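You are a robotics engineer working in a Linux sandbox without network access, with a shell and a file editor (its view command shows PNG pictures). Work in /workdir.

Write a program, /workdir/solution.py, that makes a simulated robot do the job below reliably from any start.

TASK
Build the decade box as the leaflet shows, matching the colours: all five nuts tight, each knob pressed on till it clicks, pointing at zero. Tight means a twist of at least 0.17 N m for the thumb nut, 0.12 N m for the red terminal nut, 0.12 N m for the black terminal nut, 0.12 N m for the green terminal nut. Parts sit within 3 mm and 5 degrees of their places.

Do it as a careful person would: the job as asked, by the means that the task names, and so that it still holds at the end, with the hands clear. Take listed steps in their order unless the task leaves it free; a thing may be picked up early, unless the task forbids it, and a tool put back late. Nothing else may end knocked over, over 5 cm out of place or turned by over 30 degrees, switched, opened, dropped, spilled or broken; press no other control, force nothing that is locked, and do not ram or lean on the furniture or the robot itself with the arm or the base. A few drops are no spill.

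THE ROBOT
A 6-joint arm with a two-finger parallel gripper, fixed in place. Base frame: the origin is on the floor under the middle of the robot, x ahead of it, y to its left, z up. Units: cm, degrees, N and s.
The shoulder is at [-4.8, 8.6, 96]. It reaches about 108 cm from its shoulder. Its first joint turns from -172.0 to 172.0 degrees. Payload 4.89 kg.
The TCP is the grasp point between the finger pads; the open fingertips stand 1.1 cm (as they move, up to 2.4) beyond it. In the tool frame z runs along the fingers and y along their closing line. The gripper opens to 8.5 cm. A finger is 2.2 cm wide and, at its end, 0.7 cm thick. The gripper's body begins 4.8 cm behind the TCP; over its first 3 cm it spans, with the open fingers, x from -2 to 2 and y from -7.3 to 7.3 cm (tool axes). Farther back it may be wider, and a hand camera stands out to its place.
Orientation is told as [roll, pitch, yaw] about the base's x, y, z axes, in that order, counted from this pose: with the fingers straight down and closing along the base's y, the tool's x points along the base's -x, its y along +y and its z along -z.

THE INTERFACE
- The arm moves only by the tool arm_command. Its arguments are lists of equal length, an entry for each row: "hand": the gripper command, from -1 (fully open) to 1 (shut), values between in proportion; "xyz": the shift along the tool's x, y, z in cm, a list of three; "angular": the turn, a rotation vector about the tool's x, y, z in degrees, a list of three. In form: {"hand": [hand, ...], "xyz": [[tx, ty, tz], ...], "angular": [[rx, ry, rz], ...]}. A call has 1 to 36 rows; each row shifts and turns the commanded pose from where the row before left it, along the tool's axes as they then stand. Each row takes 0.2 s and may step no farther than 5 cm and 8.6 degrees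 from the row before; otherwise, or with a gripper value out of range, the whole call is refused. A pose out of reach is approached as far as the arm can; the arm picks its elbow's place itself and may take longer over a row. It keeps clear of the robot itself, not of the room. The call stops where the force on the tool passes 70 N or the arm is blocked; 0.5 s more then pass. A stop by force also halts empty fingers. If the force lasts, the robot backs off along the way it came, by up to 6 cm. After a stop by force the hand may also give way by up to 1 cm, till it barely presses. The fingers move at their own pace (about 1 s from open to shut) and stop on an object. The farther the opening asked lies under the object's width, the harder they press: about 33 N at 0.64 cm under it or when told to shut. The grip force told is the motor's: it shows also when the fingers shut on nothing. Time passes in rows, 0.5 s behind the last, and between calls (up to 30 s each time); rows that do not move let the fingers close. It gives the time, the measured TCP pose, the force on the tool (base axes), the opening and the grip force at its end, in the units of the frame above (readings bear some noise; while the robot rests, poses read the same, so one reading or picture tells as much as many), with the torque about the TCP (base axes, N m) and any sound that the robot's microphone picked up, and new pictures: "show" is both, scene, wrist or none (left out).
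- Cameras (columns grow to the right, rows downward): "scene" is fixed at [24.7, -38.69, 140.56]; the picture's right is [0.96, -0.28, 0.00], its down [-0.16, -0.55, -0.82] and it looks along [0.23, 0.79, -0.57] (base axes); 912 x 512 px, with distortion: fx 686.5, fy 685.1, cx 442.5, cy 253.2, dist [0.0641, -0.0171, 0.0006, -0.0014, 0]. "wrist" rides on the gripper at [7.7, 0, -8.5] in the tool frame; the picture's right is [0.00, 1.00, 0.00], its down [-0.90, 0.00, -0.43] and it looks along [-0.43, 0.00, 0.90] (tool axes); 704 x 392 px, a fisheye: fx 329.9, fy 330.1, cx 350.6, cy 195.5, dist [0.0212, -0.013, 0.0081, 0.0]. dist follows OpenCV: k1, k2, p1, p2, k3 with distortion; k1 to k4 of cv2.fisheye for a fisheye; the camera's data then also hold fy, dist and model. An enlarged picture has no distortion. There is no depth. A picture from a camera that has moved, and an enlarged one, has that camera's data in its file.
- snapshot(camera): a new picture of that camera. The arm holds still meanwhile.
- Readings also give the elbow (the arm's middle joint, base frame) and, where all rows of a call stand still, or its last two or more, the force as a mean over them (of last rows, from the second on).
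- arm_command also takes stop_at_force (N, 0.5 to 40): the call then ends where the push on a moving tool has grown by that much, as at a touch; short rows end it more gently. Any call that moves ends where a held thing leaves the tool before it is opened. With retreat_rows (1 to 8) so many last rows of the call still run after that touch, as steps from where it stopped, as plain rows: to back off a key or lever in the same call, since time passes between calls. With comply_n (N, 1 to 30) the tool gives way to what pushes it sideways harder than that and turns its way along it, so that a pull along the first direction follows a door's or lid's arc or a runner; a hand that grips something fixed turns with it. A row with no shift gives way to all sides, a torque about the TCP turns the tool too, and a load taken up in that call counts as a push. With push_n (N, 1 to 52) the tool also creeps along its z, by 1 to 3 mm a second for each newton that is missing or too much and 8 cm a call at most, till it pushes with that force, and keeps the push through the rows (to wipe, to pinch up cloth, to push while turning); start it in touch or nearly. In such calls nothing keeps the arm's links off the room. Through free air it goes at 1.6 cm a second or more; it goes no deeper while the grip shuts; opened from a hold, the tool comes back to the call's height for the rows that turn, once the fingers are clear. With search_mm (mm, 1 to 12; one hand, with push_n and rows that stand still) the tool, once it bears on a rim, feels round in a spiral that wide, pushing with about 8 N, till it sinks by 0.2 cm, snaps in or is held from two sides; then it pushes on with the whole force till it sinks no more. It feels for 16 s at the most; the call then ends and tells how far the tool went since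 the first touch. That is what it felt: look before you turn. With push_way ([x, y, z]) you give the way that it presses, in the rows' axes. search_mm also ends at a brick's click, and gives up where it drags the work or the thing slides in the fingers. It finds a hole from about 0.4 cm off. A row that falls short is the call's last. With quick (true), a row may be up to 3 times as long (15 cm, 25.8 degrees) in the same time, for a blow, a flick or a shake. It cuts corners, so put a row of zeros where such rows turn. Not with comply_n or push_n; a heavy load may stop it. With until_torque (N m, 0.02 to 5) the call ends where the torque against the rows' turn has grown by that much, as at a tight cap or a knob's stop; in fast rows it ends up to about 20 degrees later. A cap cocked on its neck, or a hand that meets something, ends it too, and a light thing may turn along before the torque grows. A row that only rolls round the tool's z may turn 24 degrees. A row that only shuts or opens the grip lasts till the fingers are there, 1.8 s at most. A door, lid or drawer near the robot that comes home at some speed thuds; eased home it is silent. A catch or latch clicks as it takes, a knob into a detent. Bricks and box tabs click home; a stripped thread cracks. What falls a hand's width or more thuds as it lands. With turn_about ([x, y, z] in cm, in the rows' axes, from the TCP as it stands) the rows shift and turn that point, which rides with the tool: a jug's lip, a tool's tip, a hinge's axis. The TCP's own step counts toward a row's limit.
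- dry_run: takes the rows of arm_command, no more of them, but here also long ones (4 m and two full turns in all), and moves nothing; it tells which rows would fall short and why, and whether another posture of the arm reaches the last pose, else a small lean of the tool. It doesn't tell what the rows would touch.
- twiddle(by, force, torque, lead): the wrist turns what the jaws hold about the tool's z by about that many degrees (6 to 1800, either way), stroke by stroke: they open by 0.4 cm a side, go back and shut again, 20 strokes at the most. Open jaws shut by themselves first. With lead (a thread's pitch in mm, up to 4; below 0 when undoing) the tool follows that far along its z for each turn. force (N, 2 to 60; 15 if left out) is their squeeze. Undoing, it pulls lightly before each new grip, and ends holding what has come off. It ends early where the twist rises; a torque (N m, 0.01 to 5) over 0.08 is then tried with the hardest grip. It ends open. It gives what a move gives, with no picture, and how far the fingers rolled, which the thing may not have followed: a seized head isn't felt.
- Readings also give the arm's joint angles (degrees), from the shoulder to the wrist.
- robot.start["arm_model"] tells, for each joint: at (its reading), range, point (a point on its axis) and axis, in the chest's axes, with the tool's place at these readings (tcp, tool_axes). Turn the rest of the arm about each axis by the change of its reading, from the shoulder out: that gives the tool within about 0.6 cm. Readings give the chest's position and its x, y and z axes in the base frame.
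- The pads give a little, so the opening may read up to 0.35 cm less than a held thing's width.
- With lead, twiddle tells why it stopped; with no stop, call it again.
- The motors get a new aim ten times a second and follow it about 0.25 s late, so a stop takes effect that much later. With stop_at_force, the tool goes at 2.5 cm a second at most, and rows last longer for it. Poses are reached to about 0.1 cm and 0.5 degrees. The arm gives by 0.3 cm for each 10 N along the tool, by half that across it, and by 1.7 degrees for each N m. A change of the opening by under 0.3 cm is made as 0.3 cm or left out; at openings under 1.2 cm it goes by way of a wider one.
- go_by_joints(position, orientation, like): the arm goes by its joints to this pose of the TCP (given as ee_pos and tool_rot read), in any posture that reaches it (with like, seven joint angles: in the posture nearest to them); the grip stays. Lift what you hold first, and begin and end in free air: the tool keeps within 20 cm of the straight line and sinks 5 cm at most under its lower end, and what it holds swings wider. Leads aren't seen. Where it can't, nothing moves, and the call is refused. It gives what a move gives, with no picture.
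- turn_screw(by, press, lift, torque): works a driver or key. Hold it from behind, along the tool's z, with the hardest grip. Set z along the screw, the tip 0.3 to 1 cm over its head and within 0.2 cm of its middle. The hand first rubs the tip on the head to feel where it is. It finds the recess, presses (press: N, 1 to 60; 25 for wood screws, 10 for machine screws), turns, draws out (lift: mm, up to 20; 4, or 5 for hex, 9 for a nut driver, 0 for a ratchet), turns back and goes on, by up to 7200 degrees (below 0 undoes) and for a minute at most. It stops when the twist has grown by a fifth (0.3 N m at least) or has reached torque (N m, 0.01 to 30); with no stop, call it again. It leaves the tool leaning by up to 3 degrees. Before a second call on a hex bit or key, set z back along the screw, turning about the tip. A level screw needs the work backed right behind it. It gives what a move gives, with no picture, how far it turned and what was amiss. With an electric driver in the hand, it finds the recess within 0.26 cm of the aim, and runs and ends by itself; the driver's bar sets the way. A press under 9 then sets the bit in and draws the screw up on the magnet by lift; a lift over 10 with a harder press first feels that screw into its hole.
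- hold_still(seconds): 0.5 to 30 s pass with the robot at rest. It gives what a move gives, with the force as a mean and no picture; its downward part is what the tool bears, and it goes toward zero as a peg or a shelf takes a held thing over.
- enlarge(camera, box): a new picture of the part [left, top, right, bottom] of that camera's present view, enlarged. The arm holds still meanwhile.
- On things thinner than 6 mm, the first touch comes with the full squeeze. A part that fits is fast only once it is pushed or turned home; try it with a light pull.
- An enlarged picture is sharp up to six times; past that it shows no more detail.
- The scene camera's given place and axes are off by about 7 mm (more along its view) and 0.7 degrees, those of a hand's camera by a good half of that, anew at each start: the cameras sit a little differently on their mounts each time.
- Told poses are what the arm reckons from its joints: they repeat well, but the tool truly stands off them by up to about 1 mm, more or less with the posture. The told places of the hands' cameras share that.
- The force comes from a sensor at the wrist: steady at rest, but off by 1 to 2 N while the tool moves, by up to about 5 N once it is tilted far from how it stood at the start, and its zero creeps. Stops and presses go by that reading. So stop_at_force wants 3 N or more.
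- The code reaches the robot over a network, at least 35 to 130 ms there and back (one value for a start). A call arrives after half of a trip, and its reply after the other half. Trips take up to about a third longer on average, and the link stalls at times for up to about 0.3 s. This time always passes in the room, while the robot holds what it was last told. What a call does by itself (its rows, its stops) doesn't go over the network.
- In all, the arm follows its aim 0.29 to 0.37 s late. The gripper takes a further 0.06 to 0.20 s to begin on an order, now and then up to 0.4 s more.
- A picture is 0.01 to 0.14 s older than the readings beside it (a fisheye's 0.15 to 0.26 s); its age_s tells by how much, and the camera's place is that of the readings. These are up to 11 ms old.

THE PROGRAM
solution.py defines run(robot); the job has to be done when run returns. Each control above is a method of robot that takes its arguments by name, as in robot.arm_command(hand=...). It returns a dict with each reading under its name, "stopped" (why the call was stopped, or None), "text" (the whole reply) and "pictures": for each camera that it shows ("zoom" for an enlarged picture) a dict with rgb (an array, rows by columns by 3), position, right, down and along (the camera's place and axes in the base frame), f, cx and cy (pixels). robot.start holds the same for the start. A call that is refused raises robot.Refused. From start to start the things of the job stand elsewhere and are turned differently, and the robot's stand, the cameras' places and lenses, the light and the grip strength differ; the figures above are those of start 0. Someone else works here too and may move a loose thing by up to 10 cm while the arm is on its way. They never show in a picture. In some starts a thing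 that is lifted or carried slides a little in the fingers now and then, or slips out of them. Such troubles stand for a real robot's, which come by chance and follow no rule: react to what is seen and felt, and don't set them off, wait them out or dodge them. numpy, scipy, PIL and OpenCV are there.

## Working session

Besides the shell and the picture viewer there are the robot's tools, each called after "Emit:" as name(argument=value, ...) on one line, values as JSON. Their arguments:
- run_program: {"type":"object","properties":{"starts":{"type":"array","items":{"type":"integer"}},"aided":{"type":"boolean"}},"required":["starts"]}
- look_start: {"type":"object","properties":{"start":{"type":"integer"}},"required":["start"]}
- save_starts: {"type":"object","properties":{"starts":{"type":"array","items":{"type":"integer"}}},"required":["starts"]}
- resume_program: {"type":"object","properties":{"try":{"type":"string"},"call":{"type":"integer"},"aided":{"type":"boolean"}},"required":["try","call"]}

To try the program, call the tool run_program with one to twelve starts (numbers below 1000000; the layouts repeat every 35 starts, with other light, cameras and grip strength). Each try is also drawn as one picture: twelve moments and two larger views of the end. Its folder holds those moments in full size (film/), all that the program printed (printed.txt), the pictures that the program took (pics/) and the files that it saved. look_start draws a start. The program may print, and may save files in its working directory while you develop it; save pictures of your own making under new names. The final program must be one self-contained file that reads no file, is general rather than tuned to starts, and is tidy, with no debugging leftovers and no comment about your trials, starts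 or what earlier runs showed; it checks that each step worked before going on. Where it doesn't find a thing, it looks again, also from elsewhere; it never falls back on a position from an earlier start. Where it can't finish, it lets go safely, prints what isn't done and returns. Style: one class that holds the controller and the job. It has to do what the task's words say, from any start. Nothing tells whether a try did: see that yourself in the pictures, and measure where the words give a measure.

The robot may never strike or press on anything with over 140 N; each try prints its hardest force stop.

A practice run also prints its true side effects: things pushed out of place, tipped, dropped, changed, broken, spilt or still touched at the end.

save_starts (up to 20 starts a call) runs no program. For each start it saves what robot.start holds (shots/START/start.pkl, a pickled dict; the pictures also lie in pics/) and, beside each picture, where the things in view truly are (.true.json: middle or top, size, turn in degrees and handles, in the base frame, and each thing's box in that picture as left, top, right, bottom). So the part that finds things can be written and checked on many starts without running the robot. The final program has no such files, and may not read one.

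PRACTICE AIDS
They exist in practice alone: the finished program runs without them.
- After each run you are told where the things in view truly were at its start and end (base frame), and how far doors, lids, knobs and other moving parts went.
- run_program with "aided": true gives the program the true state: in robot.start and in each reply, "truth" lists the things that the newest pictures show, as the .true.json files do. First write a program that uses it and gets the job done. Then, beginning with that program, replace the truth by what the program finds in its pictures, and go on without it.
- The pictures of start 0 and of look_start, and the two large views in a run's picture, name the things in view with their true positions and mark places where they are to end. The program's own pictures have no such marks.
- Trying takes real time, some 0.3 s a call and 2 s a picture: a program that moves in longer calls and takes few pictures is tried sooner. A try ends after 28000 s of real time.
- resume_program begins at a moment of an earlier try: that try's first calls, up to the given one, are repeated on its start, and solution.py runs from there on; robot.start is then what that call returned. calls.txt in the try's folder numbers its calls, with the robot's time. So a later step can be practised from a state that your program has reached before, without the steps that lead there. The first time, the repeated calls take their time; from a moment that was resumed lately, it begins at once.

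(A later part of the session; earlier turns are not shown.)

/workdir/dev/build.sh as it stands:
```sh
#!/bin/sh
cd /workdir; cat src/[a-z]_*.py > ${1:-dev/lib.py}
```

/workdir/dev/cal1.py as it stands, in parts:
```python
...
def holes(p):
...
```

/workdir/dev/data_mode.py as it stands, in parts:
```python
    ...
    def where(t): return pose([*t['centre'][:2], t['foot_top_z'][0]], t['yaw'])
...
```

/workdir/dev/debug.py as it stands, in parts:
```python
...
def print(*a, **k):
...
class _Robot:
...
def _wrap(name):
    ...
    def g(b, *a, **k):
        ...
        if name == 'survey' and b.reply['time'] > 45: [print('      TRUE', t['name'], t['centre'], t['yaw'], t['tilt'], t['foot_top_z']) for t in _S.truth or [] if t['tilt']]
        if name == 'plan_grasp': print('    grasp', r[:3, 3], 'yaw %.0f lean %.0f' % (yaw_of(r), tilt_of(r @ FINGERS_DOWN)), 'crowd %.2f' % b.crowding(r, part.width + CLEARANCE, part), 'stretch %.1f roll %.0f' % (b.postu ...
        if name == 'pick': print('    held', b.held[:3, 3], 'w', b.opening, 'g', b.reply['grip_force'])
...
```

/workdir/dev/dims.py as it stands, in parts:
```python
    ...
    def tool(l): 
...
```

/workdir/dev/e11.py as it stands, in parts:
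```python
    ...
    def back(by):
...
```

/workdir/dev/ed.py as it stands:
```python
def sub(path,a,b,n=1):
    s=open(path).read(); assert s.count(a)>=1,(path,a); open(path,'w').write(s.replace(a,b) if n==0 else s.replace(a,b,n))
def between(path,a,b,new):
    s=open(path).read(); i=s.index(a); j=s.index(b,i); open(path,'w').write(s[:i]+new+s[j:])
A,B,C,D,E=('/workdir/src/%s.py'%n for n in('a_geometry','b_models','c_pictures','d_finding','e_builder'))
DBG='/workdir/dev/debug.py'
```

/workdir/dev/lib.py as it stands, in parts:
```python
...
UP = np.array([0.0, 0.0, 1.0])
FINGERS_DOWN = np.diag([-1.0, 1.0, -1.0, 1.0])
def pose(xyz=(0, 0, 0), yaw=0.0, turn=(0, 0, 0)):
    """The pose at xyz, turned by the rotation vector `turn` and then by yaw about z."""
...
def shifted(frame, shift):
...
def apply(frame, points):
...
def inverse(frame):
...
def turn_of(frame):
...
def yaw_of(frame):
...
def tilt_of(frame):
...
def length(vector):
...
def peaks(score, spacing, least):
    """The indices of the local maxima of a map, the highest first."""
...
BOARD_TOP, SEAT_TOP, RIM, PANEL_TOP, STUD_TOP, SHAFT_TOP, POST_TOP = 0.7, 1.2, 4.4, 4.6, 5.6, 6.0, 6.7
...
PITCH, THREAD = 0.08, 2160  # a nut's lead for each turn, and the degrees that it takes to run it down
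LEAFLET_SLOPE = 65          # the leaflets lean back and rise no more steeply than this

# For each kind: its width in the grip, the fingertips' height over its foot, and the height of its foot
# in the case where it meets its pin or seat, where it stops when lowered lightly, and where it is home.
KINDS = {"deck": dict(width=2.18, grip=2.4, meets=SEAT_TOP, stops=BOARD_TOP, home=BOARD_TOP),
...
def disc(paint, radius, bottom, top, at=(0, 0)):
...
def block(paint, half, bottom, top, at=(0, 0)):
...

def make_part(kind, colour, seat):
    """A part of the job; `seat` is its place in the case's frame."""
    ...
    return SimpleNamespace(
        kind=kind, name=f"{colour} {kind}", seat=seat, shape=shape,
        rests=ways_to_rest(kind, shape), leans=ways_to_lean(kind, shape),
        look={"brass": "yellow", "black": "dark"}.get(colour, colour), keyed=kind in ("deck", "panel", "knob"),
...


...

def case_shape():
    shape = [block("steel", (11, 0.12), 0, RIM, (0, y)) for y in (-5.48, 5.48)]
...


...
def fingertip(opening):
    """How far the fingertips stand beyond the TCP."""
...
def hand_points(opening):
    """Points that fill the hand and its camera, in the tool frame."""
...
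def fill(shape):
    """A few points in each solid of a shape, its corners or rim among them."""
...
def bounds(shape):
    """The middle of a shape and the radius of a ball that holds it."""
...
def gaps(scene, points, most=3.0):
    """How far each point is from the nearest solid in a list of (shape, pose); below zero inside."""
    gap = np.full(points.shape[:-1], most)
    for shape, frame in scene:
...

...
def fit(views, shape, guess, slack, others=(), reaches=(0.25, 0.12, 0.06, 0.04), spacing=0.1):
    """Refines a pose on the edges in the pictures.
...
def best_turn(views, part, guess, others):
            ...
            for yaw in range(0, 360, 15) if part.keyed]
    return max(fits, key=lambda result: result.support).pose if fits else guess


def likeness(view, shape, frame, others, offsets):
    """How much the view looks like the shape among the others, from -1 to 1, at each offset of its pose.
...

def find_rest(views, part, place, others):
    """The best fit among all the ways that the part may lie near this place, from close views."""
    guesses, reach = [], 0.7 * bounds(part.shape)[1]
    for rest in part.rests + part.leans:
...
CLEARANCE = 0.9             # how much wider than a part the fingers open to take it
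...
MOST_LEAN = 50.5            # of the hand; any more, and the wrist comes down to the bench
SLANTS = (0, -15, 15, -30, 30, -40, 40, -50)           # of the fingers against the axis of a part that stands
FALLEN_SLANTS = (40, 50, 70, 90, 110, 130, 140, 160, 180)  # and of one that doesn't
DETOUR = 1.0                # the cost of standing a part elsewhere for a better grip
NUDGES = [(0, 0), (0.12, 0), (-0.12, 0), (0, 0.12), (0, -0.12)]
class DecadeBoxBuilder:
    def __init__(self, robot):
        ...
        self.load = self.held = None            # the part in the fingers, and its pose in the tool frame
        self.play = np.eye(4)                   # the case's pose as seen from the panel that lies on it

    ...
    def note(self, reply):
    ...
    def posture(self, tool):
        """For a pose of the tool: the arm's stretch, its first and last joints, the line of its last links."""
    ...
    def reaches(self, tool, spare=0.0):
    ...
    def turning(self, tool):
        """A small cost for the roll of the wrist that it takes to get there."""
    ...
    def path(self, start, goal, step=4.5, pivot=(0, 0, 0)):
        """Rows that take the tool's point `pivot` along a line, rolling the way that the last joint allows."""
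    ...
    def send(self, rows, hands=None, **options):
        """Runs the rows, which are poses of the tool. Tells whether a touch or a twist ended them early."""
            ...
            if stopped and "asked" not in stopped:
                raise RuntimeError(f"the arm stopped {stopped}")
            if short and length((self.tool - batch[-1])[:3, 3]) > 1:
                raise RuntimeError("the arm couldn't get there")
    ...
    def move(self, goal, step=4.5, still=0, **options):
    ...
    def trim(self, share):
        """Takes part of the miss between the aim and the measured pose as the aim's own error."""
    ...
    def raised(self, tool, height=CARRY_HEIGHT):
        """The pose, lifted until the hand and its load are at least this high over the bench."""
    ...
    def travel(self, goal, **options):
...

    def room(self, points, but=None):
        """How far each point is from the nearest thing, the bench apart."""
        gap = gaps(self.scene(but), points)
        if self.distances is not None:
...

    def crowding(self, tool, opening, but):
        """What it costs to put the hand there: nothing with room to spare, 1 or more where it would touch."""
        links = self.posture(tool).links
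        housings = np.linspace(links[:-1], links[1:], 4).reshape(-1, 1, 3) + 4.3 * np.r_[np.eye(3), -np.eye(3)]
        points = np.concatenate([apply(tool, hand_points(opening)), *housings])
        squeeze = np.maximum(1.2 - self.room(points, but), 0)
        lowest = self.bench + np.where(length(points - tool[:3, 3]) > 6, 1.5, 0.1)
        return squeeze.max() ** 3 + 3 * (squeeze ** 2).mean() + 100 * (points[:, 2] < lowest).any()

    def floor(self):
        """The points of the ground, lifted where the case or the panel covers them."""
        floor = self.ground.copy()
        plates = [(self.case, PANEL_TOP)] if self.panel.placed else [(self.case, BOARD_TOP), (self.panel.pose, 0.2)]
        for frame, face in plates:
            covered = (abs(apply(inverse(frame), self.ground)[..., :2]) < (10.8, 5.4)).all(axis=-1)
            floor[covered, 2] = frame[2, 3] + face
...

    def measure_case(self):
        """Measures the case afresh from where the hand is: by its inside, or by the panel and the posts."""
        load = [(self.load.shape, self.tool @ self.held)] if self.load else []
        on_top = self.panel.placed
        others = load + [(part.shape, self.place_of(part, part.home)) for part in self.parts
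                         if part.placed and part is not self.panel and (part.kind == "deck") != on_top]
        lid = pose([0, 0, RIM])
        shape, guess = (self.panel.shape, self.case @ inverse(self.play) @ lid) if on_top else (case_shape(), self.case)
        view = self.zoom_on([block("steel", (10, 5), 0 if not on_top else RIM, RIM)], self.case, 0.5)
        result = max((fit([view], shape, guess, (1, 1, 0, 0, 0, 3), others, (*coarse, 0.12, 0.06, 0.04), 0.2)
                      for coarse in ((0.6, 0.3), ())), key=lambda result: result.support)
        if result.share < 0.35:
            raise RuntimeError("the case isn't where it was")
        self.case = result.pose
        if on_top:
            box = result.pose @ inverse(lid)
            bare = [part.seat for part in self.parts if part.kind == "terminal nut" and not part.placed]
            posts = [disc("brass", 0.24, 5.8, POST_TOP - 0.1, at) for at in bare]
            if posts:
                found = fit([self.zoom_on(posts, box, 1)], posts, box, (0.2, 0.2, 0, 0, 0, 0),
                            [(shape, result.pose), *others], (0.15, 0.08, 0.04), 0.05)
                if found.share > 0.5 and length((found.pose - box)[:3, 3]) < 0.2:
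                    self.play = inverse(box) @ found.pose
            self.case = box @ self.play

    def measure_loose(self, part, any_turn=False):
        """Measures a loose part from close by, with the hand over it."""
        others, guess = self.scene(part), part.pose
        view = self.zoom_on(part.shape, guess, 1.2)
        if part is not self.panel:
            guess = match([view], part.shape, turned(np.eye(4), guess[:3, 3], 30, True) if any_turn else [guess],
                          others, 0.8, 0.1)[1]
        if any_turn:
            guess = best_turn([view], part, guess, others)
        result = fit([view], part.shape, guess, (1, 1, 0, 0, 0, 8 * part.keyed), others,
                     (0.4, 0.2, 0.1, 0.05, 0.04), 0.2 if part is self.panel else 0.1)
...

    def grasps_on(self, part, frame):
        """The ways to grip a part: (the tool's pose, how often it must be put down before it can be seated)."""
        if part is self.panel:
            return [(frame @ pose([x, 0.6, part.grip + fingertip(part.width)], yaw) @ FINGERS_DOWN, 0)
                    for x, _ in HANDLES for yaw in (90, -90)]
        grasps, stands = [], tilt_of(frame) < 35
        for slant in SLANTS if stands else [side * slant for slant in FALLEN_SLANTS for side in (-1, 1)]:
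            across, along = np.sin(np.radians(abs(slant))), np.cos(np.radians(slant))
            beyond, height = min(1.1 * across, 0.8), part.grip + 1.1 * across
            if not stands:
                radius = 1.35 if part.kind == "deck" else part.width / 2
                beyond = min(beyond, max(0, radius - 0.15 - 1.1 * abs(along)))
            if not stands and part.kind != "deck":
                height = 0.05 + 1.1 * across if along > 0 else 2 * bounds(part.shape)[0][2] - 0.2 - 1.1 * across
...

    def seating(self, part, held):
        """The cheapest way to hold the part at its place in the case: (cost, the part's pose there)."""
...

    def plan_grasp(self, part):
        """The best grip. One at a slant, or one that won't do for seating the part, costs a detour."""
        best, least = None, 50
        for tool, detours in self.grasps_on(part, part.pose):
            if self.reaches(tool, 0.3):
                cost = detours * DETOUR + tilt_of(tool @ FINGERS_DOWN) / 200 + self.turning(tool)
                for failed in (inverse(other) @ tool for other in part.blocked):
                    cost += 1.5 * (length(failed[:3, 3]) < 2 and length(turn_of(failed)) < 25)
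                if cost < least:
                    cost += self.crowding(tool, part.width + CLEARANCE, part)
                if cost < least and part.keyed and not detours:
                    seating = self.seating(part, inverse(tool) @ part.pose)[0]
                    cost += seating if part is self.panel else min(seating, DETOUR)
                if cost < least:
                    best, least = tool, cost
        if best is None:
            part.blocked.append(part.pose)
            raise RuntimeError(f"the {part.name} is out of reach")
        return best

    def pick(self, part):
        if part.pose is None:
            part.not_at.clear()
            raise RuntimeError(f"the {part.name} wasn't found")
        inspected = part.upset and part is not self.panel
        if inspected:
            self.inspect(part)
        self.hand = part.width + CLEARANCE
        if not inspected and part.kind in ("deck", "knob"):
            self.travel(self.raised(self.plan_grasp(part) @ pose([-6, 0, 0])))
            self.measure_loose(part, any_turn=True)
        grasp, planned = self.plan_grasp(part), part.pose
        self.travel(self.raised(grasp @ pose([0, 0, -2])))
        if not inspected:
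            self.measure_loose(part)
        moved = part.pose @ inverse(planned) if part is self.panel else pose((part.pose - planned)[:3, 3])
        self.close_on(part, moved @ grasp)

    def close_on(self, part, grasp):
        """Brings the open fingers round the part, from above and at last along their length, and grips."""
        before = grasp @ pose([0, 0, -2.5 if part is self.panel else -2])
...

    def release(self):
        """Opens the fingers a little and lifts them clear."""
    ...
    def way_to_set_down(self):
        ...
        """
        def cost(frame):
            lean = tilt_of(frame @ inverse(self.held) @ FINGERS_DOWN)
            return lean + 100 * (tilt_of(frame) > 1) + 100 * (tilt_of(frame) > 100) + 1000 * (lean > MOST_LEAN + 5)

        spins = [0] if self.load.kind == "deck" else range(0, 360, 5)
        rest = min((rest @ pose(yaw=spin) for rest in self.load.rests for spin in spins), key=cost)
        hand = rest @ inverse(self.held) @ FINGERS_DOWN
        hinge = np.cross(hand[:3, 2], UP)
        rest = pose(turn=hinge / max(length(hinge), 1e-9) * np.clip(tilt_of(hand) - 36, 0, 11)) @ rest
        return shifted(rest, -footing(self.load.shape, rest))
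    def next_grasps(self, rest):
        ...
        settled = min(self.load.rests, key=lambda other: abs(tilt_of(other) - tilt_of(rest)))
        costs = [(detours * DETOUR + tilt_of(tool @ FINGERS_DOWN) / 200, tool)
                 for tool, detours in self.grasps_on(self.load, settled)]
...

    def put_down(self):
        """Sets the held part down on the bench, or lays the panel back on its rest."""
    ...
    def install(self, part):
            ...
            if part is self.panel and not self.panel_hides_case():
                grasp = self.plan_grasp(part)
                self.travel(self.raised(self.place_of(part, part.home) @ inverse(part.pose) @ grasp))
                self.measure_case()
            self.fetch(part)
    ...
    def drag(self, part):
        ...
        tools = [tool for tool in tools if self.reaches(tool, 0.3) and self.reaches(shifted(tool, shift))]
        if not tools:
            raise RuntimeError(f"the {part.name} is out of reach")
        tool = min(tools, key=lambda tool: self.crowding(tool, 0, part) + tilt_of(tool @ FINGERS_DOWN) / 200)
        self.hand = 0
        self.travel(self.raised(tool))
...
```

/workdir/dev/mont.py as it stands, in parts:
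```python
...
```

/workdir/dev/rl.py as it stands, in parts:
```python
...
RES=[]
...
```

```bash
cd /workdir/dev; cat > _a.py <<'P'
from rl import *
ims=[]
for run,i in (('025_start11',60),('025_start117',48),('025_start11',70)):
    L=load(run); e=L[i]; b=builder(run,e); b.load=None; b.zoom_on=lambda *a: view(e); del RES[:]; print(e.tag,b.tool[:3,3])
    b.measure_case()
    for r in RES: print(r.pose[:3,3],yaw_of(r.pose),r.share,r.support)
    others=[(p.shape,b.place_of(p,p.home)) for p in b.parts if p.placed]
    r=fit([view(e)],case_shape(),b.case,(1,1,1,2,2,3),others,(0.3,0.12,0.06,0.04),0.2); print('free',r.pose[:3,3],turn_of(r.pose@pose(yaw=-yaw_of(r.pose))),yaw_of(r.pose),r.share,r.support)
    ims.append(draw(e,[max(RES[:2],key=lambda r:r.support)]))
cv2.imwrite('/workdir/view/m.png',np.hstack(ims))
P
python3 _a.py
```

```text
measure_case [64.71 54.05 84.65]
[64.258 44.014 74.038] -90.28410723890275 0.48577235772357724 -14
[64.257 44.01  74.038] -90.30705357675461 0.5062240663900415 6
free [64.349 44.103 74.22 ] [ 1.995 -2.073  0.036] -90.20278320129654 0.5075593952483801 7
measure_case [64.92 57.3  84.55]
[64.284 47.319 73.994] -91.98884739386575 0.48638132295719844 -14
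[64.28  47.315 73.994] -91.99266659342648 0.4689922480620155 -32
free [64.365 47.387 74.088] [ 1.059 -1.99   0.019] -91.3347449129618 0.49148936170212765 -8
measure_case [64.54 53.99 83.4 ]
[64.037 43.954 74.038] -89.75362306207543 0.718381112984823 259
[64.035 43.953 74.038] -89.77298162652038 0.7082630691399663 247
free [64.052 43.879 73.91 ] [-0.027  0.185  0.   ] -89.74056538857376 0.8293515358361775 386
```

View /workdir/view/m.png

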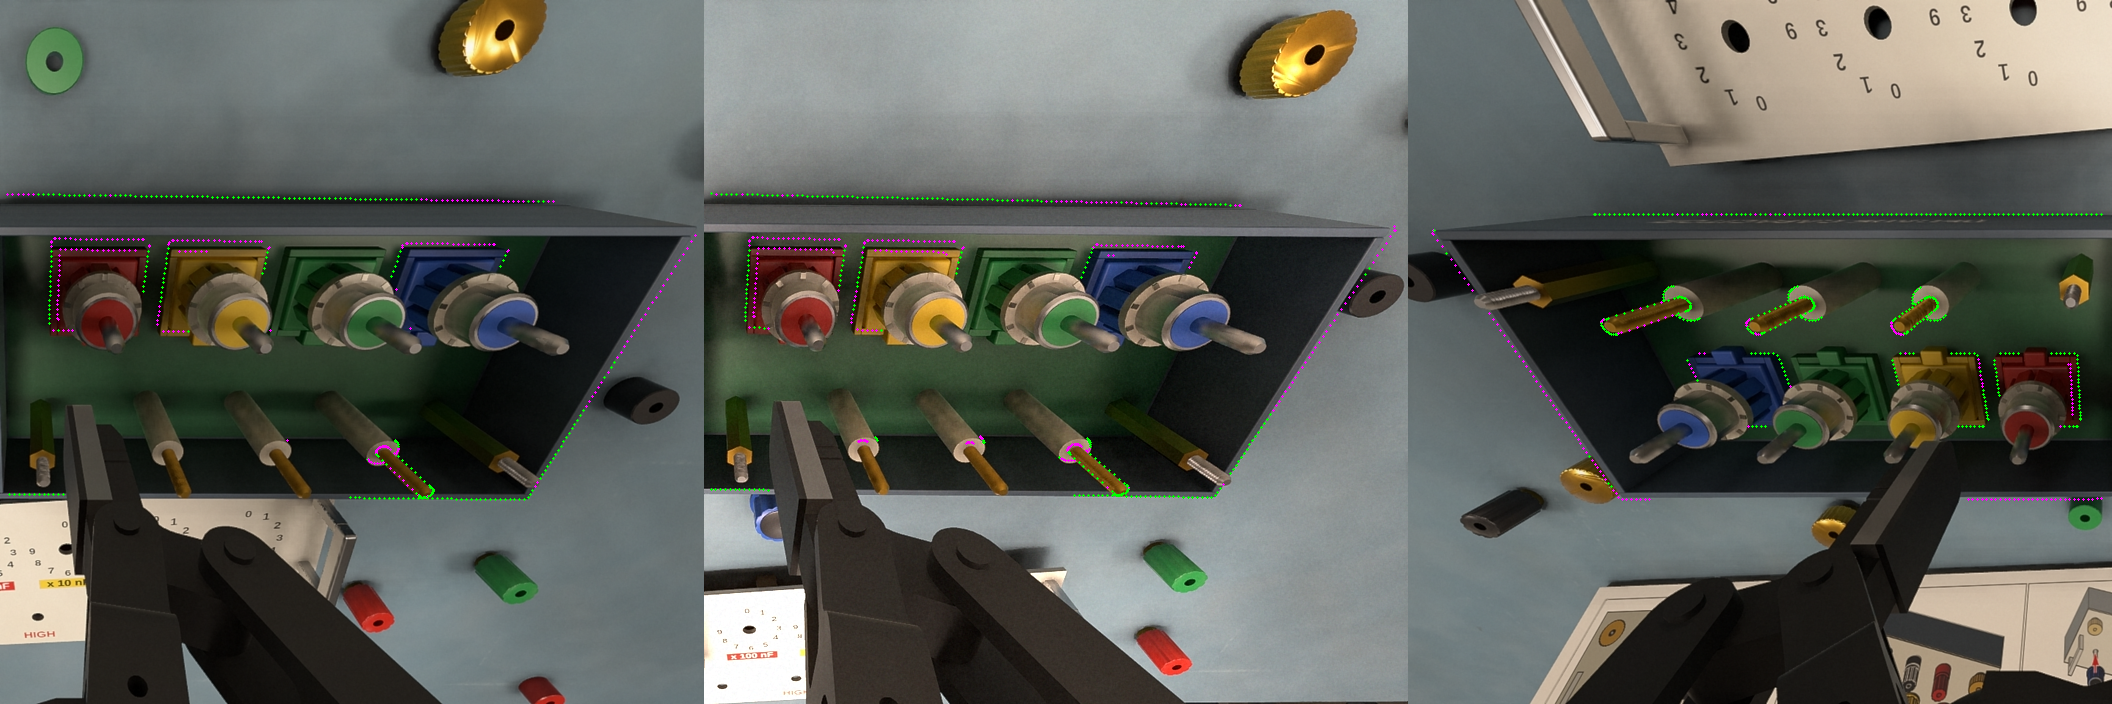

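```bash
cd /workdir/dev; cat > _a.py <<'P'
from rl import *
import glob, multiprocessing as mp, copy
def moved(shape,at): 
    out=[copy.copy(s) for s in shape]
    for s in out: s.middle=s.middle+at
    return out
def one(run):
    L=load(run); rows=[]
    for i,e in enumerate(L):
        if e.tag!='measure_case' or e.st.parts[4][2]: continue
        b=builder(run,e); v=view(e)
        if i+1<len(L) and L[i+1].tag!='measure_load': b.load=None
        load=[(b.load.shape,b.tool@b.held)] if b.load else []
        placed=[p for p in b.parts if p.placed and p.kind=='deck']
        decks=[(p.shape,b.place_of(p,p.home)) for p in placed]
        skirt=[([block('hand',(11.3,5.9),0,0.3)],b.case)]
        full=case_shape()+[s for p in placed for s in moved(p.shape,[*p.seat,p.home])]
        res=[]
        for shape,oth,sl in ((case_shape(),load+decks,0),(case_shape(),load+decks+skirt,0),(full,load+skirt,0),(full,load+skirt,0.3)):
            r=max((fit([v],shape,b.case,(1,1,sl,0,0,3),oth,(*c,0.12,0.06,0.04),0.2) for c in ((0.6,0.3),())),key=lambda r:r.support)
            res.append([*r.pose[:2,3],yaw_of(r.pose),r.share,r.pose[2,3]-b.bench])
        rows.append(res)
    R=np.array(rows)
    if len(R)<5: return run+' few'
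    out=run
    for k in range(4):
        d=R[:,k,:3]-np.median(R[:,:,:3].reshape(-1,3),axis=0)
        out+=' | pos %.2f %.2f yaw %.2f %.2f sh %.2f'%(length(d[:,:2]).mean(),length(d[:,:2]).max(),abs(d[:,2]).mean(),abs(d[:,2]).max(),R[:,k,3].min())
    return out+' z %.2f %.2f'%(R[:,3,4].min(),R[:,3,4].max())
if __name__=='__main__':
    for s in mp.Pool(2).imap(one,[r[8:] for r in sorted(glob.glob('../runs/025*'))]): print(s,flush=True)
P
OMP_NUM_THREADS=1 timeout 570 python3 _a.py
```

```text
multiprocessing.pool.RemoteTraceback: 
"""
Traceback (most recent call last):
  File "/workdir/dev/_a.py", line 8, in one
    L=load(run); rows=[]
      ^^^^
UnboundLocalError: cannot access local variable 'load' where it is not associated with a value
"""

The above exception was the direct cause of the following exception:

Traceback (most recent call last):
  File "/workdir/dev/_a.py", line 31, in <module>
    for s in mp.Pool(2).imap(one,[r[8:] for r in sorted(glob.glob('../runs/025*'))]): print(s,flush=True)
             ~~~~~~~~~~~~~~~^^^^^^^^^^^^^^^^^^^^^^^^^^^^^^^^^^^^^^^^^^^^^^^^^^^^^^^^
UnboundLocalError: cannot access local variable 'load' where it is not associated with a value
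```

```bash
cd /workdir/dev; sed -i 's/load=\[(b.load/ld=[(b.load/; s/load+decks/ld+decks/g; s/load+skirt/ld+skirt/g' _a.py; OMP_NUM_THREADS=1 timeout 570 python3 _a.py
```

```text
025_start10 | pos 0.06 0.22 yaw 0.14 0.80 sh 0.42 | pos 0.02 0.03 yaw 0.06 0.22 sh 0.65 | pos 0.03 0.08 yaw 0.07 0.21 sh 0.62 | pos 0.04 0.10 yaw 0.06 0.13 sh 0.61 z -0.19 -0.03
025_start11 | pos 0.05 0.18 yaw 0.13 0.77 sh 0.43 | pos 0.03 0.08 yaw 0.07 0.33 sh 0.53 | pos 0.02 0.06 yaw 0.08 0.23 sh 0.55 | pos 0.03 0.06 yaw 0.07 0.15 sh 0.66 z -0.13 -0.02
025_start117 | pos 0.08 0.26 yaw 0.20 0.86 sh 0.46 | pos 0.02 0.06 yaw 0.12 0.50 sh 0.53 | pos 0.02 0.07 yaw 0.12 0.49 sh 0.56 | pos 0.02 0.05 yaw 0.06 0.18 sh 0.64 z -0.12 -0.03
025_start121 | pos 0.06 0.21 yaw 0.25 0.49 sh 0.43 | pos 0.02 0.06 yaw 0.16 0.47 sh 0.66 | pos 0.02 0.04 yaw 0.16 0.48 sh 0.58 | pos 0.03 0.09 yaw 0.12 0.40 sh 0.61 z -0.18 -0.03
025_start17 | pos 0.04 0.18 yaw 0.11 0.50 sh 0.45 | pos 0.03 0.05 yaw 0.11 0.37 sh 0.61 | pos 0.03 0.09 yaw 0.11 0.30 sh 0.54 | pos 0.03 0.08 yaw 0.06 0.31 sh 0.62 z -0.13 0.01
025_start18 | pos 0.03 0.04 yaw 0.02 0.05 sh 0.63 | pos 0.03 0.07 yaw 0.03 0.08 sh 0.70 | pos 0.03 0.08 yaw 0.04 0.10 sh 0.62 | pos 0.02 0.03 yaw 0.03 0.08 sh 0.72 z -0.15 -0.01
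025_start39 | pos 0.02 0.05 yaw 0.03 0.08 sh 0.72 | pos 0.02 0.05 yaw 0.02 0.08 sh 0.72 | pos 0.02 0.04 yaw 0.02 0.09 sh 0.64 | pos 0.02 0.07 yaw 0.02 0.08 sh 0.76 z -0.14 -0.05
025_start43 | pos 0.03 0.08 yaw 0.08 0.47 sh 0.58 | pos 0.04 0.12 yaw 0.10 0.47 sh 0.58 | pos 0.03 0.07 yaw 0.08 0.45 sh 0.54 | pos 0.05 0.10 yaw 0.09 0.45 sh 0.70 z -0.17 -0.01
025_start72 | pos 0.02 0.06 yaw 0.08 0.22 sh 0.64 | pos 0.02 0.04 yaw 0.04 0.07 sh 0.59 | pos 0.03 0.06 yaw 0.07 0.24 sh 0.54 | pos 0.02 0.03 yaw 0.05 0.24 sh 0.65 z -0.14 -0.04
025_start77 few
025_start8 | pos 0.02 0.06 yaw 0.04 0.08 sh 0.72 | pos 0.02 0.06 yaw 0.03 0.05 sh 0.69 | pos 0.02 0.06 yaw 0.03 0.09 sh 0.65 | pos 0.02 0.05 yaw 0.06 0.14 sh 0.75 z -0.13 -0.02
025_start84 | pos 0.03 0.09 yaw 0.02 0.04 sh 0.74 | pos 0.03 0.09 yaw 0.02 0.04 sh 0.74 | pos 0.03 0.09 yaw 0.02 0.04 sh 0.74 | pos 0.02 0.08 yaw 0.01 0.05 sh 0.84 z -0.10 -0.04
```

```bash
cd /workdir/dev; sed -i 's/for shape,oth,sl in .*/for shape,oth,sl in ((case_shape(),ld+decks+skirt,0.15),(case_shape(),ld+decks+skirt,0.4),(full,ld+skirt,0.15),(full,ld+skirt,0.3)):/' _a.py; OMP_NUM_THREADS=1 timeout 570 python3 _a.py
```

```text
025_start10 | pos 0.04 0.11 yaw 0.05 0.12 sh 0.68 | pos 0.04 0.11 yaw 0.05 0.12 sh 0.70 | pos 0.04 0.10 yaw 0.03 0.09 sh 0.60 | pos 0.04 0.10 yaw 0.03 0.09 sh 0.61 z -0.19 -0.03
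025_start11 | pos 0.05 0.15 yaw 0.05 0.14 sh 0.75 | pos 0.05 0.16 yaw 0.05 0.14 sh 0.75 | pos 0.03 0.06 yaw 0.07 0.14 sh 0.65 | pos 0.03 0.06 yaw 0.07 0.15 sh 0.66 z -0.13 -0.02
025_start117 | pos 0.04 0.09 yaw 0.06 0.15 sh 0.72 | pos 0.04 0.09 yaw 0.05 0.15 sh 0.72 | pos 0.02 0.04 yaw 0.06 0.16 sh 0.65 | pos 0.02 0.04 yaw 0.06 0.17 sh 0.64 z -0.12 -0.03
025_start121 | pos 0.03 0.10 yaw 0.09 0.34 sh 0.68 | pos 0.03 0.10 yaw 0.09 0.34 sh 0.68 | pos 0.03 0.08 yaw 0.12 0.36 sh 0.61 | pos 0.03 0.08 yaw 0.12 0.36 sh 0.61 z -0.18 -0.03
025_start17 | pos 0.03 0.08 yaw 0.07 0.28 sh 0.76 | pos 0.04 0.11 yaw 0.07 0.29 sh 0.76 | pos 0.03 0.08 yaw 0.06 0.31 sh 0.62 | pos 0.03 0.08 yaw 0.06 0.31 sh 0.62 z -0.13 0.01
025_start18 | pos 0.02 0.04 yaw 0.04 0.12 sh 0.81 | pos 0.02 0.04 yaw 0.04 0.12 sh 0.81 | pos 0.02 0.04 yaw 0.03 0.08 sh 0.72 | pos 0.02 0.04 yaw 0.03 0.08 sh 0.72 z -0.15 -0.01
025_start39 | pos 0.02 0.09 yaw 0.03 0.09 sh 0.86 | pos 0.02 0.09 yaw 0.03 0.09 sh 0.84 | pos 0.02 0.07 yaw 0.02 0.07 sh 0.76 | pos 0.02 0.07 yaw 0.02 0.07 sh 0.76 z -0.14 -0.05
025_start43 | pos 0.04 0.08 yaw 0.08 0.49 sh 0.74 | pos 0.05 0.08 yaw 0.08 0.49 sh 0.74 | pos 0.04 0.09 yaw 0.09 0.47 sh 0.70 | pos 0.04 0.09 yaw 0.09 0.47 sh 0.70 z -0.17 -0.01
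025_start72 | pos 0.02 0.03 yaw 0.05 0.17 sh 0.73 | pos 0.02 0.10 yaw 0.04 0.12 sh 0.73 | pos 0.01 0.03 yaw 0.05 0.23 sh 0.65 | pos 0.02 0.03 yaw 0.05 0.24 sh 0.65 z -0.14 -0.04
025_start77 few
025_start8 | pos 0.03 0.08 yaw 0.03 0.05 sh 0.85 | pos 0.03 0.08 yaw 0.03 0.05 sh 0.85 | pos 0.02 0.04 yaw 0.06 0.14 sh 0.75 | pos 0.02 0.04 yaw 0.06 0.14 sh 0.75 z -0.13 -0.02
025_start84 | pos 0.02 0.09 yaw 0.01 0.07 sh 0.86 | pos 0.02 0.09 yaw 0.02 0.07 sh 0.86 | pos 0.02 0.08 yaw 0.01 0.05 sh 0.84 | pos 0.02 0.08 yaw 0.01 0.05 sh 0.84 z -0.10 -0.04
```

```bash
cd /workdir/dev; cat > _a.py <<'P'
from rl import *
import glob,re
for run in [r[8:] for r in sorted(glob.glob('../runs/02[05]*'))]:
    C=pickle.load(open(f'/workdir/runs/{run}/calls.pkl','rb'))
    ev=[(j,c) for j,c in enumerate(C) if 'leant on' in c[4]['text']]
    if not ev: continue
    L=load(run)
    for j,(n,name,tag,k,r) in ev:
        e=[e for e in L if e.st.time<=r['time']][-1]; b=builder(run,e); b.note(r); po=b.posture(b.tool)
        line=np.linspace(po.links[:-1],po.links[1:],30).transpose(1,0,2).reshape(-1,3); g=gaps(b.scene(),line,12.); i=g.argmin()
        print(run,n,tag,re.findall('the (.*) leant on something, up to (.*) N',r['text']),(r['stopped'] or '')[:40],'gap %.2f seg %.2f height %.1f'%(g[i],i/30,line[:,2].min()-b.bench),r['ee_pos'])
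P
python3 _a.py
```

```text
025_start10 526 drag [('forearm', '31')]  gap 6.13 seg 1.97 height 12.7 [90.62, 62.06, 79.98]
025_start10 527 drag [('forearm', '79')] stopped in row 8: the arm was blocked (f gap 7.15 seg 1.97 height 13.7 [90.79, 61.98, 81.49]
025_start10 579 drag [('forearm', '34')]  gap 6.13 seg 1.97 height 12.7 [90.56, 62.06, 80.08]
025_start10 580 drag [('forearm', '80')] stopped in row 9: the arm was blocked (f gap 7.26 seg 1.97 height 13.9 [90.74, 61.97, 81.62]
025_start10 632 drag [('forearm', '32')]  gap 6.13 seg 1.97 height 12.7 [90.55, 62.16, 80.03]
025_start10 633 drag [('forearm', '75')] stopped in row 8: the arm was blocked (f gap 7.15 seg 1.97 height 13.7 [90.74, 62.11, 81.55]
025_start10 685 drag [('forearm', '30')]  gap 6.15 seg 1.97 height 12.7 [90.58, 62.04, 80.04]
025_start10 686 drag [('forearm', '79')] stopped in row 9: the arm was blocked (f gap 7.14 seg 1.97 height 13.7 [90.62, 62.09, 81.49]
025_start10 738 drag [('forearm', '26')]  gap 6.16 seg 1.97 height 12.7 [90.58, 62.14, 80.08]
025_start10 739 drag [('forearm', '76')] stopped in row 9: the arm was blocked (f gap 7.12 seg 1.97 height 13.7 [90.67, 61.98, 81.51]
025_start17 566 pick [('forearm', '74')] stopped in row 14: the arm was blocked ( gap 5.33 seg 1.40 height 12.7 [79.26, 63.68, 80.32]
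025_start17 567 take_stock [('forearm', '15')]  gap 5.34 seg 1.40 height 12.7 [79.22, 63.62, 80.19]
025_start17 568 take_stock [('forearm', '8')]  gap 9.44 seg 1.37 height 16.8 [79.13, 63.71, 84.28]
025_start17 582 pick [('forearm', '74')] stopped in row 14: the arm was blocked ( gap 6.37 seg 1.33 height 13.8 [79.7, 63.48, 81.38]
025_start17 600 pick [('forearm', '77')] stopped in row 14: the arm was blocked ( gap 6.53 seg 1.37 height 13.9 [79.69, 63.45, 81.41]
025_start17 616 pick [('forearm', '27')]  gap 4.50 seg 1.30 height 12.0 [79.15, 63.4, 79.07]
025_start17 617 pick [('forearm', '79')] stopped in row 8: the arm was blocked (f gap 4.51 seg 0.97 height 12.2 [81.24, 63.43, 79.44]
025_start17 633 pick [('forearm', '48')]  gap 4.98 seg 1.33 height 12.4 [79.1, 63.47, 79.7]
025_start17 634 pick [('forearm', '79')] stopped in row 4: the arm was blocked (f gap 4.66 seg 1.33 height 12.1 [79.75, 63.52, 79.61]
025_start17 635 take_stock [('forearm', '14')]  gap 4.72 seg 1.33 height 12.2 [79.68, 63.57, 79.48]
025_start17 636 take_stock [('forearm', '5')]  gap 9.61 seg 1.30 height 17.1 [79.62, 63.6, 84.35]
025_start17 652 pick [('forearm', '24')]  gap 4.50 seg 1.30 height 12.0 [79.04, 63.38, 78.95]
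025_start17 653 pick [('forearm', '77')] stopped in row 8: the arm was blocked (f gap 4.66 seg 0.97 height 12.3 [80.98, 63.51, 79.53]
025_start17 669 pick [('forearm', '72')] stopped in row 14: the arm was blocked ( gap 5.34 seg 1.40 height 12.7 [79.21, 63.75, 80.32]
025_start17 670 take_stock [('forearm', '15')]  gap 5.32 seg 1.40 height 12.7 [79.21, 63.7, 80.17]
025_start17 671 take_stock [('forearm', '8')]  gap 9.48 seg 1.37 height 16.9 [79.14, 63.81, 84.28]
025_start17 685 pick [('forearm', '78')] stopped in row 14: the arm was blocked ( gap 6.42 seg 1.37 height 13.8 [79.66, 63.42, 81.47]
025_start17 703 pick [('forearm', '75')] stopped in row 14: the arm was blocked ( gap 5.29 seg 1.40 height 12.6 [79.32, 63.61, 80.29]
025_start17 704 take_stock [('forearm', '16')]  gap 5.32 seg 1.40 height 12.7 [79.29, 63.57, 80.14]
025_start17 705 take_stock [('forearm', '9')]  gap 9.47 seg 1.37 height 16.9 [79.24, 63.72, 84.28]
```

```bash
cd /workdir/dev
cat > _e.py <<'P'
from ed import *
# ---- grips, in the models section
sub(B,'''def case_shape():''','''def grip_at(tips, width, detours):
    """A grip with the fingertips at this pose; `detours` tells how often the part must then be put down."""
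    return SimpleNamespace(tool=tips @ pose([0, 0, -fingertip(width)]), width=width, detours=detours)


def side_grips(part, stands):
    """Grips across the part's axis, in its frame. Shallow ones serve by walls and at the arm's full stretch."""
    grips = []
    for slant in SLANTS if stands else [side * slant for slant in FALLEN_SLANTS for side in (-1, 1)]:
        across, along = np.sin(np.radians(abs(slant))), np.cos(np.radians(slant))
        beyond, height = min(1.1 * across, 0.8), part.grip + 1.1 * across
        if not stands:
            radius = 1.35 if part.kind == "deck" else part.width / 2
            beyond = min(beyond, max(0, radius - 0.15 - 1.1 * abs(along)))
        if not stands and part.kind != "deck":
            height = 0.05 + 1.1 * across if along > 0 else part.top - 0.2 - 1.1 * across
        elif along < -0.1:
            continue
        deep = pose([np.sign(slant) * beyond, 0, height], turn=(0, -slant, 0)) @ FINGERS_DOWN
        lower = 0.1 if part.kind == "deck" else part.grip - 0.2
        shallow = shifted(deep, [-0.7 * np.sign(slant), 0, -lower]) if stands else deep @ pose([0, 0, -0.3])
        detours = np.interp(abs(slant), [0, 1, 50, 51, 140, 141], [0, 1, 1, 1.5, 1.5, 2])
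        for tips, extra in [(deep, 0), (shallow, 0.3)] if slant else [(deep, 0)]:
            grips += [grip_at(pose(yaw=spin) @ tips, part.width, detours + extra) for spin in range(0, 360, 5)]
    return grips


def rough_grips(part):
    """Grips that only serve to move a fallen part into the open: by its two ends, or a deck by its base."""
    pinches = [(pose([0, 0, part.top / 2], turn=(90, 0, 0)), part.top)]
    if part.kind == "deck":
        pinches += [(pose([0, 0, 0.5], 90), 2.97), (pose([0, -0.35, 0.5]), 3.68)]
    return [grip_at(pinch @ pose(turn=(0, swing, 0)) @ pose([0, 0, beyond], flip), width, 3 - beyond)
            for pinch, width in pinches for swing in range(0, 360, 10) for flip in (0, 180) for beyond in (0.6, 0.2)]


def handle_grips(panel):
    return [grip_at(pose([x, 0.6, panel.grip], yaw) @ FINGERS_DOWN, panel.width, 0)
            for x, _ in HANDLES for yaw in (90, -90)]


def case_shape():''')
sub(B,'''LEAFLET_SLOPE = 65          # the leaflets lean back and rise no more steeply than this
''','''LEAFLET_SLOPE = 65          # the leaflets lean back and rise no more steeply than this
SLANTS = (0, -15, 15, -30, 30, -40, 40, -50)                # of the fingers to the axis of a part that stands
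FALLEN_SLANTS = (40, 50, 70, 90, 110, 130, 140, 160, 180)   # and of one that doesn't
''')
sub(B,'''seat=seat, shape=shape,
''','''seat=seat, shape=shape, top=2 * bounds(shape)[0][2],
''')
sub(B,'''def make_part(''','''def shape_at(shape, offset):
    return [SimpleNamespace(**{**vars(solid), "middle": solid.middle + offset}) for solid in shape]


def make_part(''')
sub(B,'''np.full(points.shape[:-1], most)''','''np.full(points.shape[:-1], float(most))''')
sub(E,'''SLANTS = (0, -15, 15, -30, 30, -40, 40, -50)           # of the fingers against the axis of a part that stands
FALLEN_SLANTS = (40, 50, 70, 90, 110, 130, 140, 160, 180)  # and of one that doesn't
''','''LINK_RADIUS = 6.4           # the room that the forearm and the wrist need round their middle lines
BARRED = 100                # the cost of a pose that mustn't be taken
''')
between(E,'    def grasps_on(','    def seating(','''    def grasps_on(self, part, frame):
        """The grips that the hand can lean to when the part has this pose."""
        if part is self.panel:
            grips = handle_grips(part)
        else:
            grips = side_grips(part, True) if tilt_of(frame) < 35 else side_grips(part, False) + rough_grips(part)
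        for grip in grips:
            grip.tool = frame @ grip.tool
            grip.cost = grip.detours * DETOUR + tilt_of(grip.tool @ FINGERS_DOWN) / 200
        return sorted((grip for grip in grips if tilt_of(grip.tool @ FINGERS_DOWN) < MOST_LEAN),
                      key=lambda grip: grip.cost)

''')
between(E,'    def plan_grasp(','    def release(','''    def plan_grasp(self, part):
        """The best grip. One at a slant, or one that won't do for seating the part, costs a detour."""
        best, least = None, BARRED
        for grasp in self.grasps_on(part, part.pose):
            if grasp.cost < least and self.reaches(grasp.tool, 0.3):
                cost = grasp.cost + self.turning(grasp.tool)
                for failed in (inverse(other) @ grasp.tool for other in part.blocked):
                    cost += 1.5 * (length(failed[:3, 3]) < 2 and length(turn_of(failed)) < 25)
                if cost < least:
                    cost += self.crowding(grasp.tool, grasp.width + CLEARANCE, part)
                if cost < least and part.keyed and not grasp.detours:
                    seating = self.seating(part, inverse(grasp.tool) @ part.pose)[0]
                    cost += seating if part is self.panel else min(seating, DETOUR)
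                if cost < least:
                    best, least = grasp, cost
        if best is None:
            part.blocked.append(part.pose)
            raise RuntimeError(f"the {part.name} is out of reach")
        return best

    def pick(self, part):
        if part.pose is None:
            part.not_at.clear()
            raise RuntimeError(f"the {part.name} wasn't found")
        inspected = part.upset and part is not self.panel
        if inspected:
            self.inspect(part)
        elif part.kind in ("deck", "knob"):
            self.hand = part.width + CLEARANCE
            self.travel(self.raised(self.plan_grasp(part).tool @ pose([-6, 0, 0])))
            self.measure_loose(part, any_turn=True)
        grasp, planned = self.plan_grasp(part), part.pose
        self.hand = grasp.width + CLEARANCE
        self.travel(self.raised(grasp.tool @ pose([0, 0, -2])))
        if not inspected:
            self.measure_loose(part)
        moved = part.pose @ inverse(planned) if part is self.panel else pose((part.pose - planned)[:3, 3])
        self.close_on(part, moved @ grasp.tool, grasp.width)

    def close_on(self, part, tool, width):
        """Brings the open fingers round the part, from above and at last along their length, and grips."""
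        before = tool @ pose([0, 0, -2.5 if part is self.panel else -2])
        above = self.raised(before)
        part.blocked.append(tool)
        if not self.send(self.path(self.aim, above) + self.path(above, before, 0.5), stop_at_force=6):
            self.trim(0.8)
            if self.move(tool, 0.3, stop_at_force=6):
                self.move(self.tool @ pose([0, 0, -0.1]))
        if length((self.tool - tool)[:3, 3]) > 0.55:
            self.move(self.tool @ pose([0, 0, -1]), 0.5)
            raise RuntimeError(f"the hand met something on its way to the {part.name}")
        self.grip(0)
        if not -0.25 < self.opening - width < 0.35:
            raise RuntimeError(f"the fingers didn't close on the {part.name}")
        part.blocked.pop()
        self.load, self.held = part, inverse(self.tool) @ part.pose
        if part is not self.panel:
            self.held[1, 3] = (inverse(tool) @ part.pose)[1, 3]     # the fingers have centred it
        self.taken_from, part.pose = part.pose, None

''')
sub(E,'''        self.play = np.eye(4)      ''','''        self.taken_from = None                  # its pose before that
        self.play = np.eye(4)      ''')
between(E,'        def cost(frame):\n            lean','        hand = rest @ inverse(self.held) @ FINGERS_DOWN','''        def cost(frame):
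            tool = frame @ inverse(self.held)
            lean = tilt_of(tool @ FINGERS_DOWN)
            barred = lean > MOST_LEAN + 5 or apply(tool, points)[:, 2].min() < -0.3
            return lean + 100 * (tilt_of(frame) > 1) + 100 * (tilt_of(frame) > 100) + 1000 * barred

        points, spins = hand_points(self.opening), [0] if self.load.kind == "deck" else range(0, 360, 5)
        rest = min((rest @ pose(yaw=spin) for rest in self.load.rests for spin in spins), key=cost)
''')
between(E,'        costs = [(detours * DETOUR','    def put_down(','''        grasps = self.grasps_on(self.load, settled)
        grasps = [grasp for grasp in grasps if grasp.cost < grasps[0].cost + 1e-4]
        return grasps[::max(1, len(grasps) // 8)]

    def free_place(self):
        """A pose on bare bench for the held part, near by, with room for the hand now and when it comes back.

        If there is none, the part goes back to where it was taken from.
        """
        def cost_of(tool, width, spare):
            return self.crowding(tool, width + CLEARANCE, None) if self.reaches(tool, spare) else BARRED

        def cost_later(place):
            costs = sorted(cost_of(place @ grasp.tool, grasp.width, 2) for grasp in grasps)
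            return np.mean(costs[:max(1, len(costs) - 2)])

        here, rest = self.tool @ self.held, self.way_to_set_down()
        step, grasps = length(self.ground[1, 0] - self.ground[0, 0]), self.next_grasps(rest)
        room = np.minimum(step * ndimage.distance_transform_edt(self.bare),
                          gaps(self.scene(), self.ground + 0.5 * UP, 6))
        away = length((self.ground - self.shoulder)[..., :2])
        usable = (away > 42) & (away < 86) & (room > 2.5) & (length((self.ground - here[:3, 3])[..., :2]) > 3)
        score = 8 * np.minimum(room, 5) - length(self.ground - here[:3, 3]) * 0.5 + 100
        best, least = self.taken_from, BARRED / 2
        for cell in peaks(score * usable, 9, 0)[:16]:
            for place in (pose(self.ground[cell], yaw) for yaw in range(0, 360, 20)):
                tool = shifted(place @ rest @ inverse(self.held), 0.5 * UP)
                cost = self.turning(tool) - score[cell] / 40
                if cost < least:
                    cost += cost_of(tool, self.opening, 1)
                if cost < least:
                    cost += min(cost_later(place), 10)
                if cost < least:
                    best, least = place @ rest, cost
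        return best

''')
sub(E,'''                grasp = self.plan_grasp(part)
                self.travel(self.raised(self.place_of(part, part.home) @ inverse(part.pose) @ grasp))
''','''                tool = self.case @ inverse(part.pose) @ self.plan_grasp(part).tool
                self.travel(self.raised(shifted(tool, (self.case - tool)[:3, 3]) @ pose([-5, 0, 0]), 10))
''')
sub(E,'''                grasp = self.plan_grasp(part)
                self.travel(self.raised(grasp))
                self.close_on(part, grasp)''','''                tool = self.plan_grasp(part).tool
                self.travel(self.raised(tool))
                self.close_on(part, tool, part.width)''')
# ---- links
sub(E,'''    def room(self, points, but=None):
        """How far each point is from the nearest thing, the bench apart."""
        gap = gaps(self.scene(but), points)''','''    def room(self, points, but=None, most=3.0):
        """How far each point is from the nearest thing, the bench apart."""
        gap = gaps(self.scene(but), points, most)''')
between(E,'    def crowding(','    def floor(','''    def crowding(self, tool, opening, but):
        """What it costs to put the hand there: nothing with room to spare, 1 or more where it would touch.

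        The arm's links feel nothing, so a pose where they would touch is barred.
        """
        hand, joints = apply(tool, hand_points(opening)), self.posture(tool).links
        links = np.linspace(joints[:-1], joints[1:], 14).reshape(-1, 3)
        spare = np.minimum(self.room(links, but, LINK_RADIUS + 2), links[:, 2] - self.bench).min() - LINK_RADIUS
        lowest = self.bench + np.where(length(hand - tool[:3, 3]) > 6, 1.5, 0.1)
        if spare < 0 or (hand[:, 2] < lowest).any():
            return BARRED
        squeeze = np.maximum(1.2 - self.room(hand, but), 0)
        return squeeze.max() ** 3 + 3 * (squeeze ** 2).mean() + max(0, 1 - spare / 2) ** 2

''')
sub(E,'''                raise RuntimeError(f"the arm stopped {stopped}")
''','''                raise RuntimeError(f"the arm was {stopped}")
            if "stop_at_force" in options and "leant on" in self.reply["text"]:
                raise RuntimeError("the arm touched something")
''')
sub(E,'''        if not tools:
            raise RuntimeError(f"the {part.name} is out of reach")
        tool = min(tools, key=lambda tool: self.crowding(tool, 0, part) + tilt_of(tool @ FINGERS_DOWN) / 200)
''','''        costs = [max(self.crowding(shifted(tool, way - 0.7 * UP), 0, part) for way in (0, shift))
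                 + tilt_of(tool @ FINGERS_DOWN) / 200 for tool in tools]
        if min(costs, default=BARRED) >= BARRED:
            raise RuntimeError(f"the {part.name} is out of reach")
        tool = tools[np.argmin(costs)]
''')
# ---- the case
between(E,'    def measure_case(','    def measure_loose(','''    def measure_case(self):
        """Measures the case afresh from where the hand is: by its inside, or by the panel and the posts."""
        others = [(self.load.shape, self.tool @ self.held)] if self.load else []
        placed = [part for part in self.parts if part.placed and part is not self.panel]
        if self.panel.placed:
            others += [(part.shape, self.place_of(part, part.home)) for part in placed if part.kind != "deck"]
            lid = self.fit_plate(self.panel.shape, self.case @ inverse(self.play) @ pose(RIM * UP), 0, others)
            self.measure_play(lid, others)
            self.case = lid @ pose(-RIM * UP) @ self.play
        else:
            decks = [solid for deck in placed for solid in shape_at(deck.shape, [*deck.seat, deck.home])]
            shadow = [block("hand", (11.3, 5.9), 0, 0.3)]
            found = self.fit_plate(case_shape() + decks, self.case, 0.2, [*others, (shadow, self.case)])
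            self.case = pose([*found[:2, 3], self.bench], yaw_of(found))

    def fit_plate(self, shape, guess, rise, others):
        view = self.zoom_on([block("steel", (10, 5), RIM * self.panel.placed, RIM)], self.case, 0.5)
        result = max((fit([view], shape, guess, (1, 1, rise, 0, 0, 3), others, (*coarse, 0.12, 0.06, 0.04), 0.2)
                      for coarse in ((0.6, 0.3), ())), key=lambda result: result.support)
        if result.share < 0.35:
            raise RuntimeError("the case isn't where it was")
        return result.pose

    def measure_play(self, lid, others):
        """Measures how the bare posts stand in the panel's holes."""
        box = lid @ pose(-RIM * UP)
        posts = [disc("brass", 0.24, 5.8, POST_TOP - 0.1, part.seat) for part in self.parts
                 if part.kind == "terminal nut" and not part.placed]
        if posts:
            found = fit([self.zoom_on(posts, box, 1)], posts, box, (0.2, 0.2, 0, 0, 0, 0),
                        [(self.panel.shape, lid), *others], (0.15, 0.08, 0.04), 0.05)
            if found.share > 0.5 and length((found.pose - box)[:3, 3]) < 0.2:
                self.play = inverse(box) @ found.pose

''')
# ---- sunk fits
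sub(D,'''def find_rest(views, part, place, others):
    """The best fit among all the ways that the part may lie near this place, from close views."""
    guesses''','''def find_rest(views, part, place, others, bench):
    """The best fit among all the ways that the part may lie near this place, from close views."""
    def merit(result):
        points = apply(result.pose, fill(part.shape))
        sunk = max(bench - points[:, 2].min(), -gaps(others, points).min())
        return result.support - 100 * max(0, sunk - 0.2)

    guesses''')
sub(D,'''    return max(fits, key=lambda result: result.support)


def belief''','''    return max(fits, key=merit)


def belief''')
sub(E,'find_rest(views, part, place, others)','find_rest(views, part, place, others, self.bench)')
sub(DBG,'''if name == 'plan_grasp': print('    grasp', r[:3, 3], 'yaw %.0f lean %.0f' % (yaw_of(r), tilt_of(r @ FINGERS_DOWN)), 'crowd %.2f' % b.crowding(r, part.width + CLEARANCE, part), 'stretch %.1f roll %.0f' % (b.posture(r).stretch, b.posture(r).roll)''','''if name == 'plan_grasp': t = r.tool; print('    grasp', t[:3, 3], 'yaw %.0f lean %.0f detours %.1f w %.2f' % (yaw_of(t), tilt_of(t @ FINGERS_DOWN), r.detours, r.width), 'crowd %.2f' % b.crowding(t, r.width + CLEARANCE, part), 'stretch %.1f roll %.0f' % (b.posture(t).stretch, b.posture(t).roll)''')
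P
python3 _e.py && ./build.sh && cat > t8.py <<'P'
# plans the grasps of a whole job on logged surveys: python3 dev/t8.py runs...
from rl import *
import multiprocessing as mp
def one(run):
    L=load(run); b=resurvey(run,L,[e.tag for e in L].index('survey')); b.rest=b.panel.pose; out=[]
    for p in b.parts:
        if p.pose is None: out.append(p.name+' none'); continue
        r=length((p.pose[:3,3]-b.shoulder)[:2]); t0=time.time()
        try:
            g=b.plan_grasp(p); c=b.crowding(g.tool,g.width+.9,p); j=b.posture(g.tool).links; links=np.linspace(j[:-1],j[1:],14).reshape(-1,3)
            if g.detours or c>0.3: out.append('%s r%.0f lean %.0f det %.1f crowd %.2f link %.1f %.1fs'%(p.name,r,tilt_of(g.tool@FINGERS_DOWN),g.detours,c,b.room(links,p,12).min(),time.time()-t0))
        except RuntimeError as e: out.append('!!! r%.0f %s'%(r,e))
        p.placed,p.pose=True,None
    return run+': '+' | '.join(out)
if __name__=='__main__':
    for s in mp.Pool(2).imap(one,sys.argv[1:]): print(s,flush=True)
P
ls ../runs | tr '\n' ' '
```

```text
001_start0 003_start0 004_start0 005_start0 006_start0 007_start0 008_start0 009_start0 010_start0 011_start0 012_start0 013_start0 014_start0 015_start0 016_start1 016_start2 016_start3 016_start4 017_start0 017_start1 017_start2 017_start6 018_start0 018_start1 018_start10 018_start15 018_start16 018_start19 018_start2 018_start3 018_start4 018_start5 018_start6 018_start7 019_start1 019_start3 019_start5 019_start6 019_start8 019_start9 020_start0 020_start10 020_start11 020_start12 020_start13 020_start14 020_start16 020_start17 020_start2 020_start4 020_start8 020_start9 024_start106 024_start113 024_start117 024_start121 024_start123 024_start39 024_start41 024_start43 024_start72 024_start77 024_start83 024_start84 025_start10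 025_start11 025_start117 025_start121 025_start17 025_start18 025_start39 025_start43 025_start72 025_start77 025_start8 025_start84 
```

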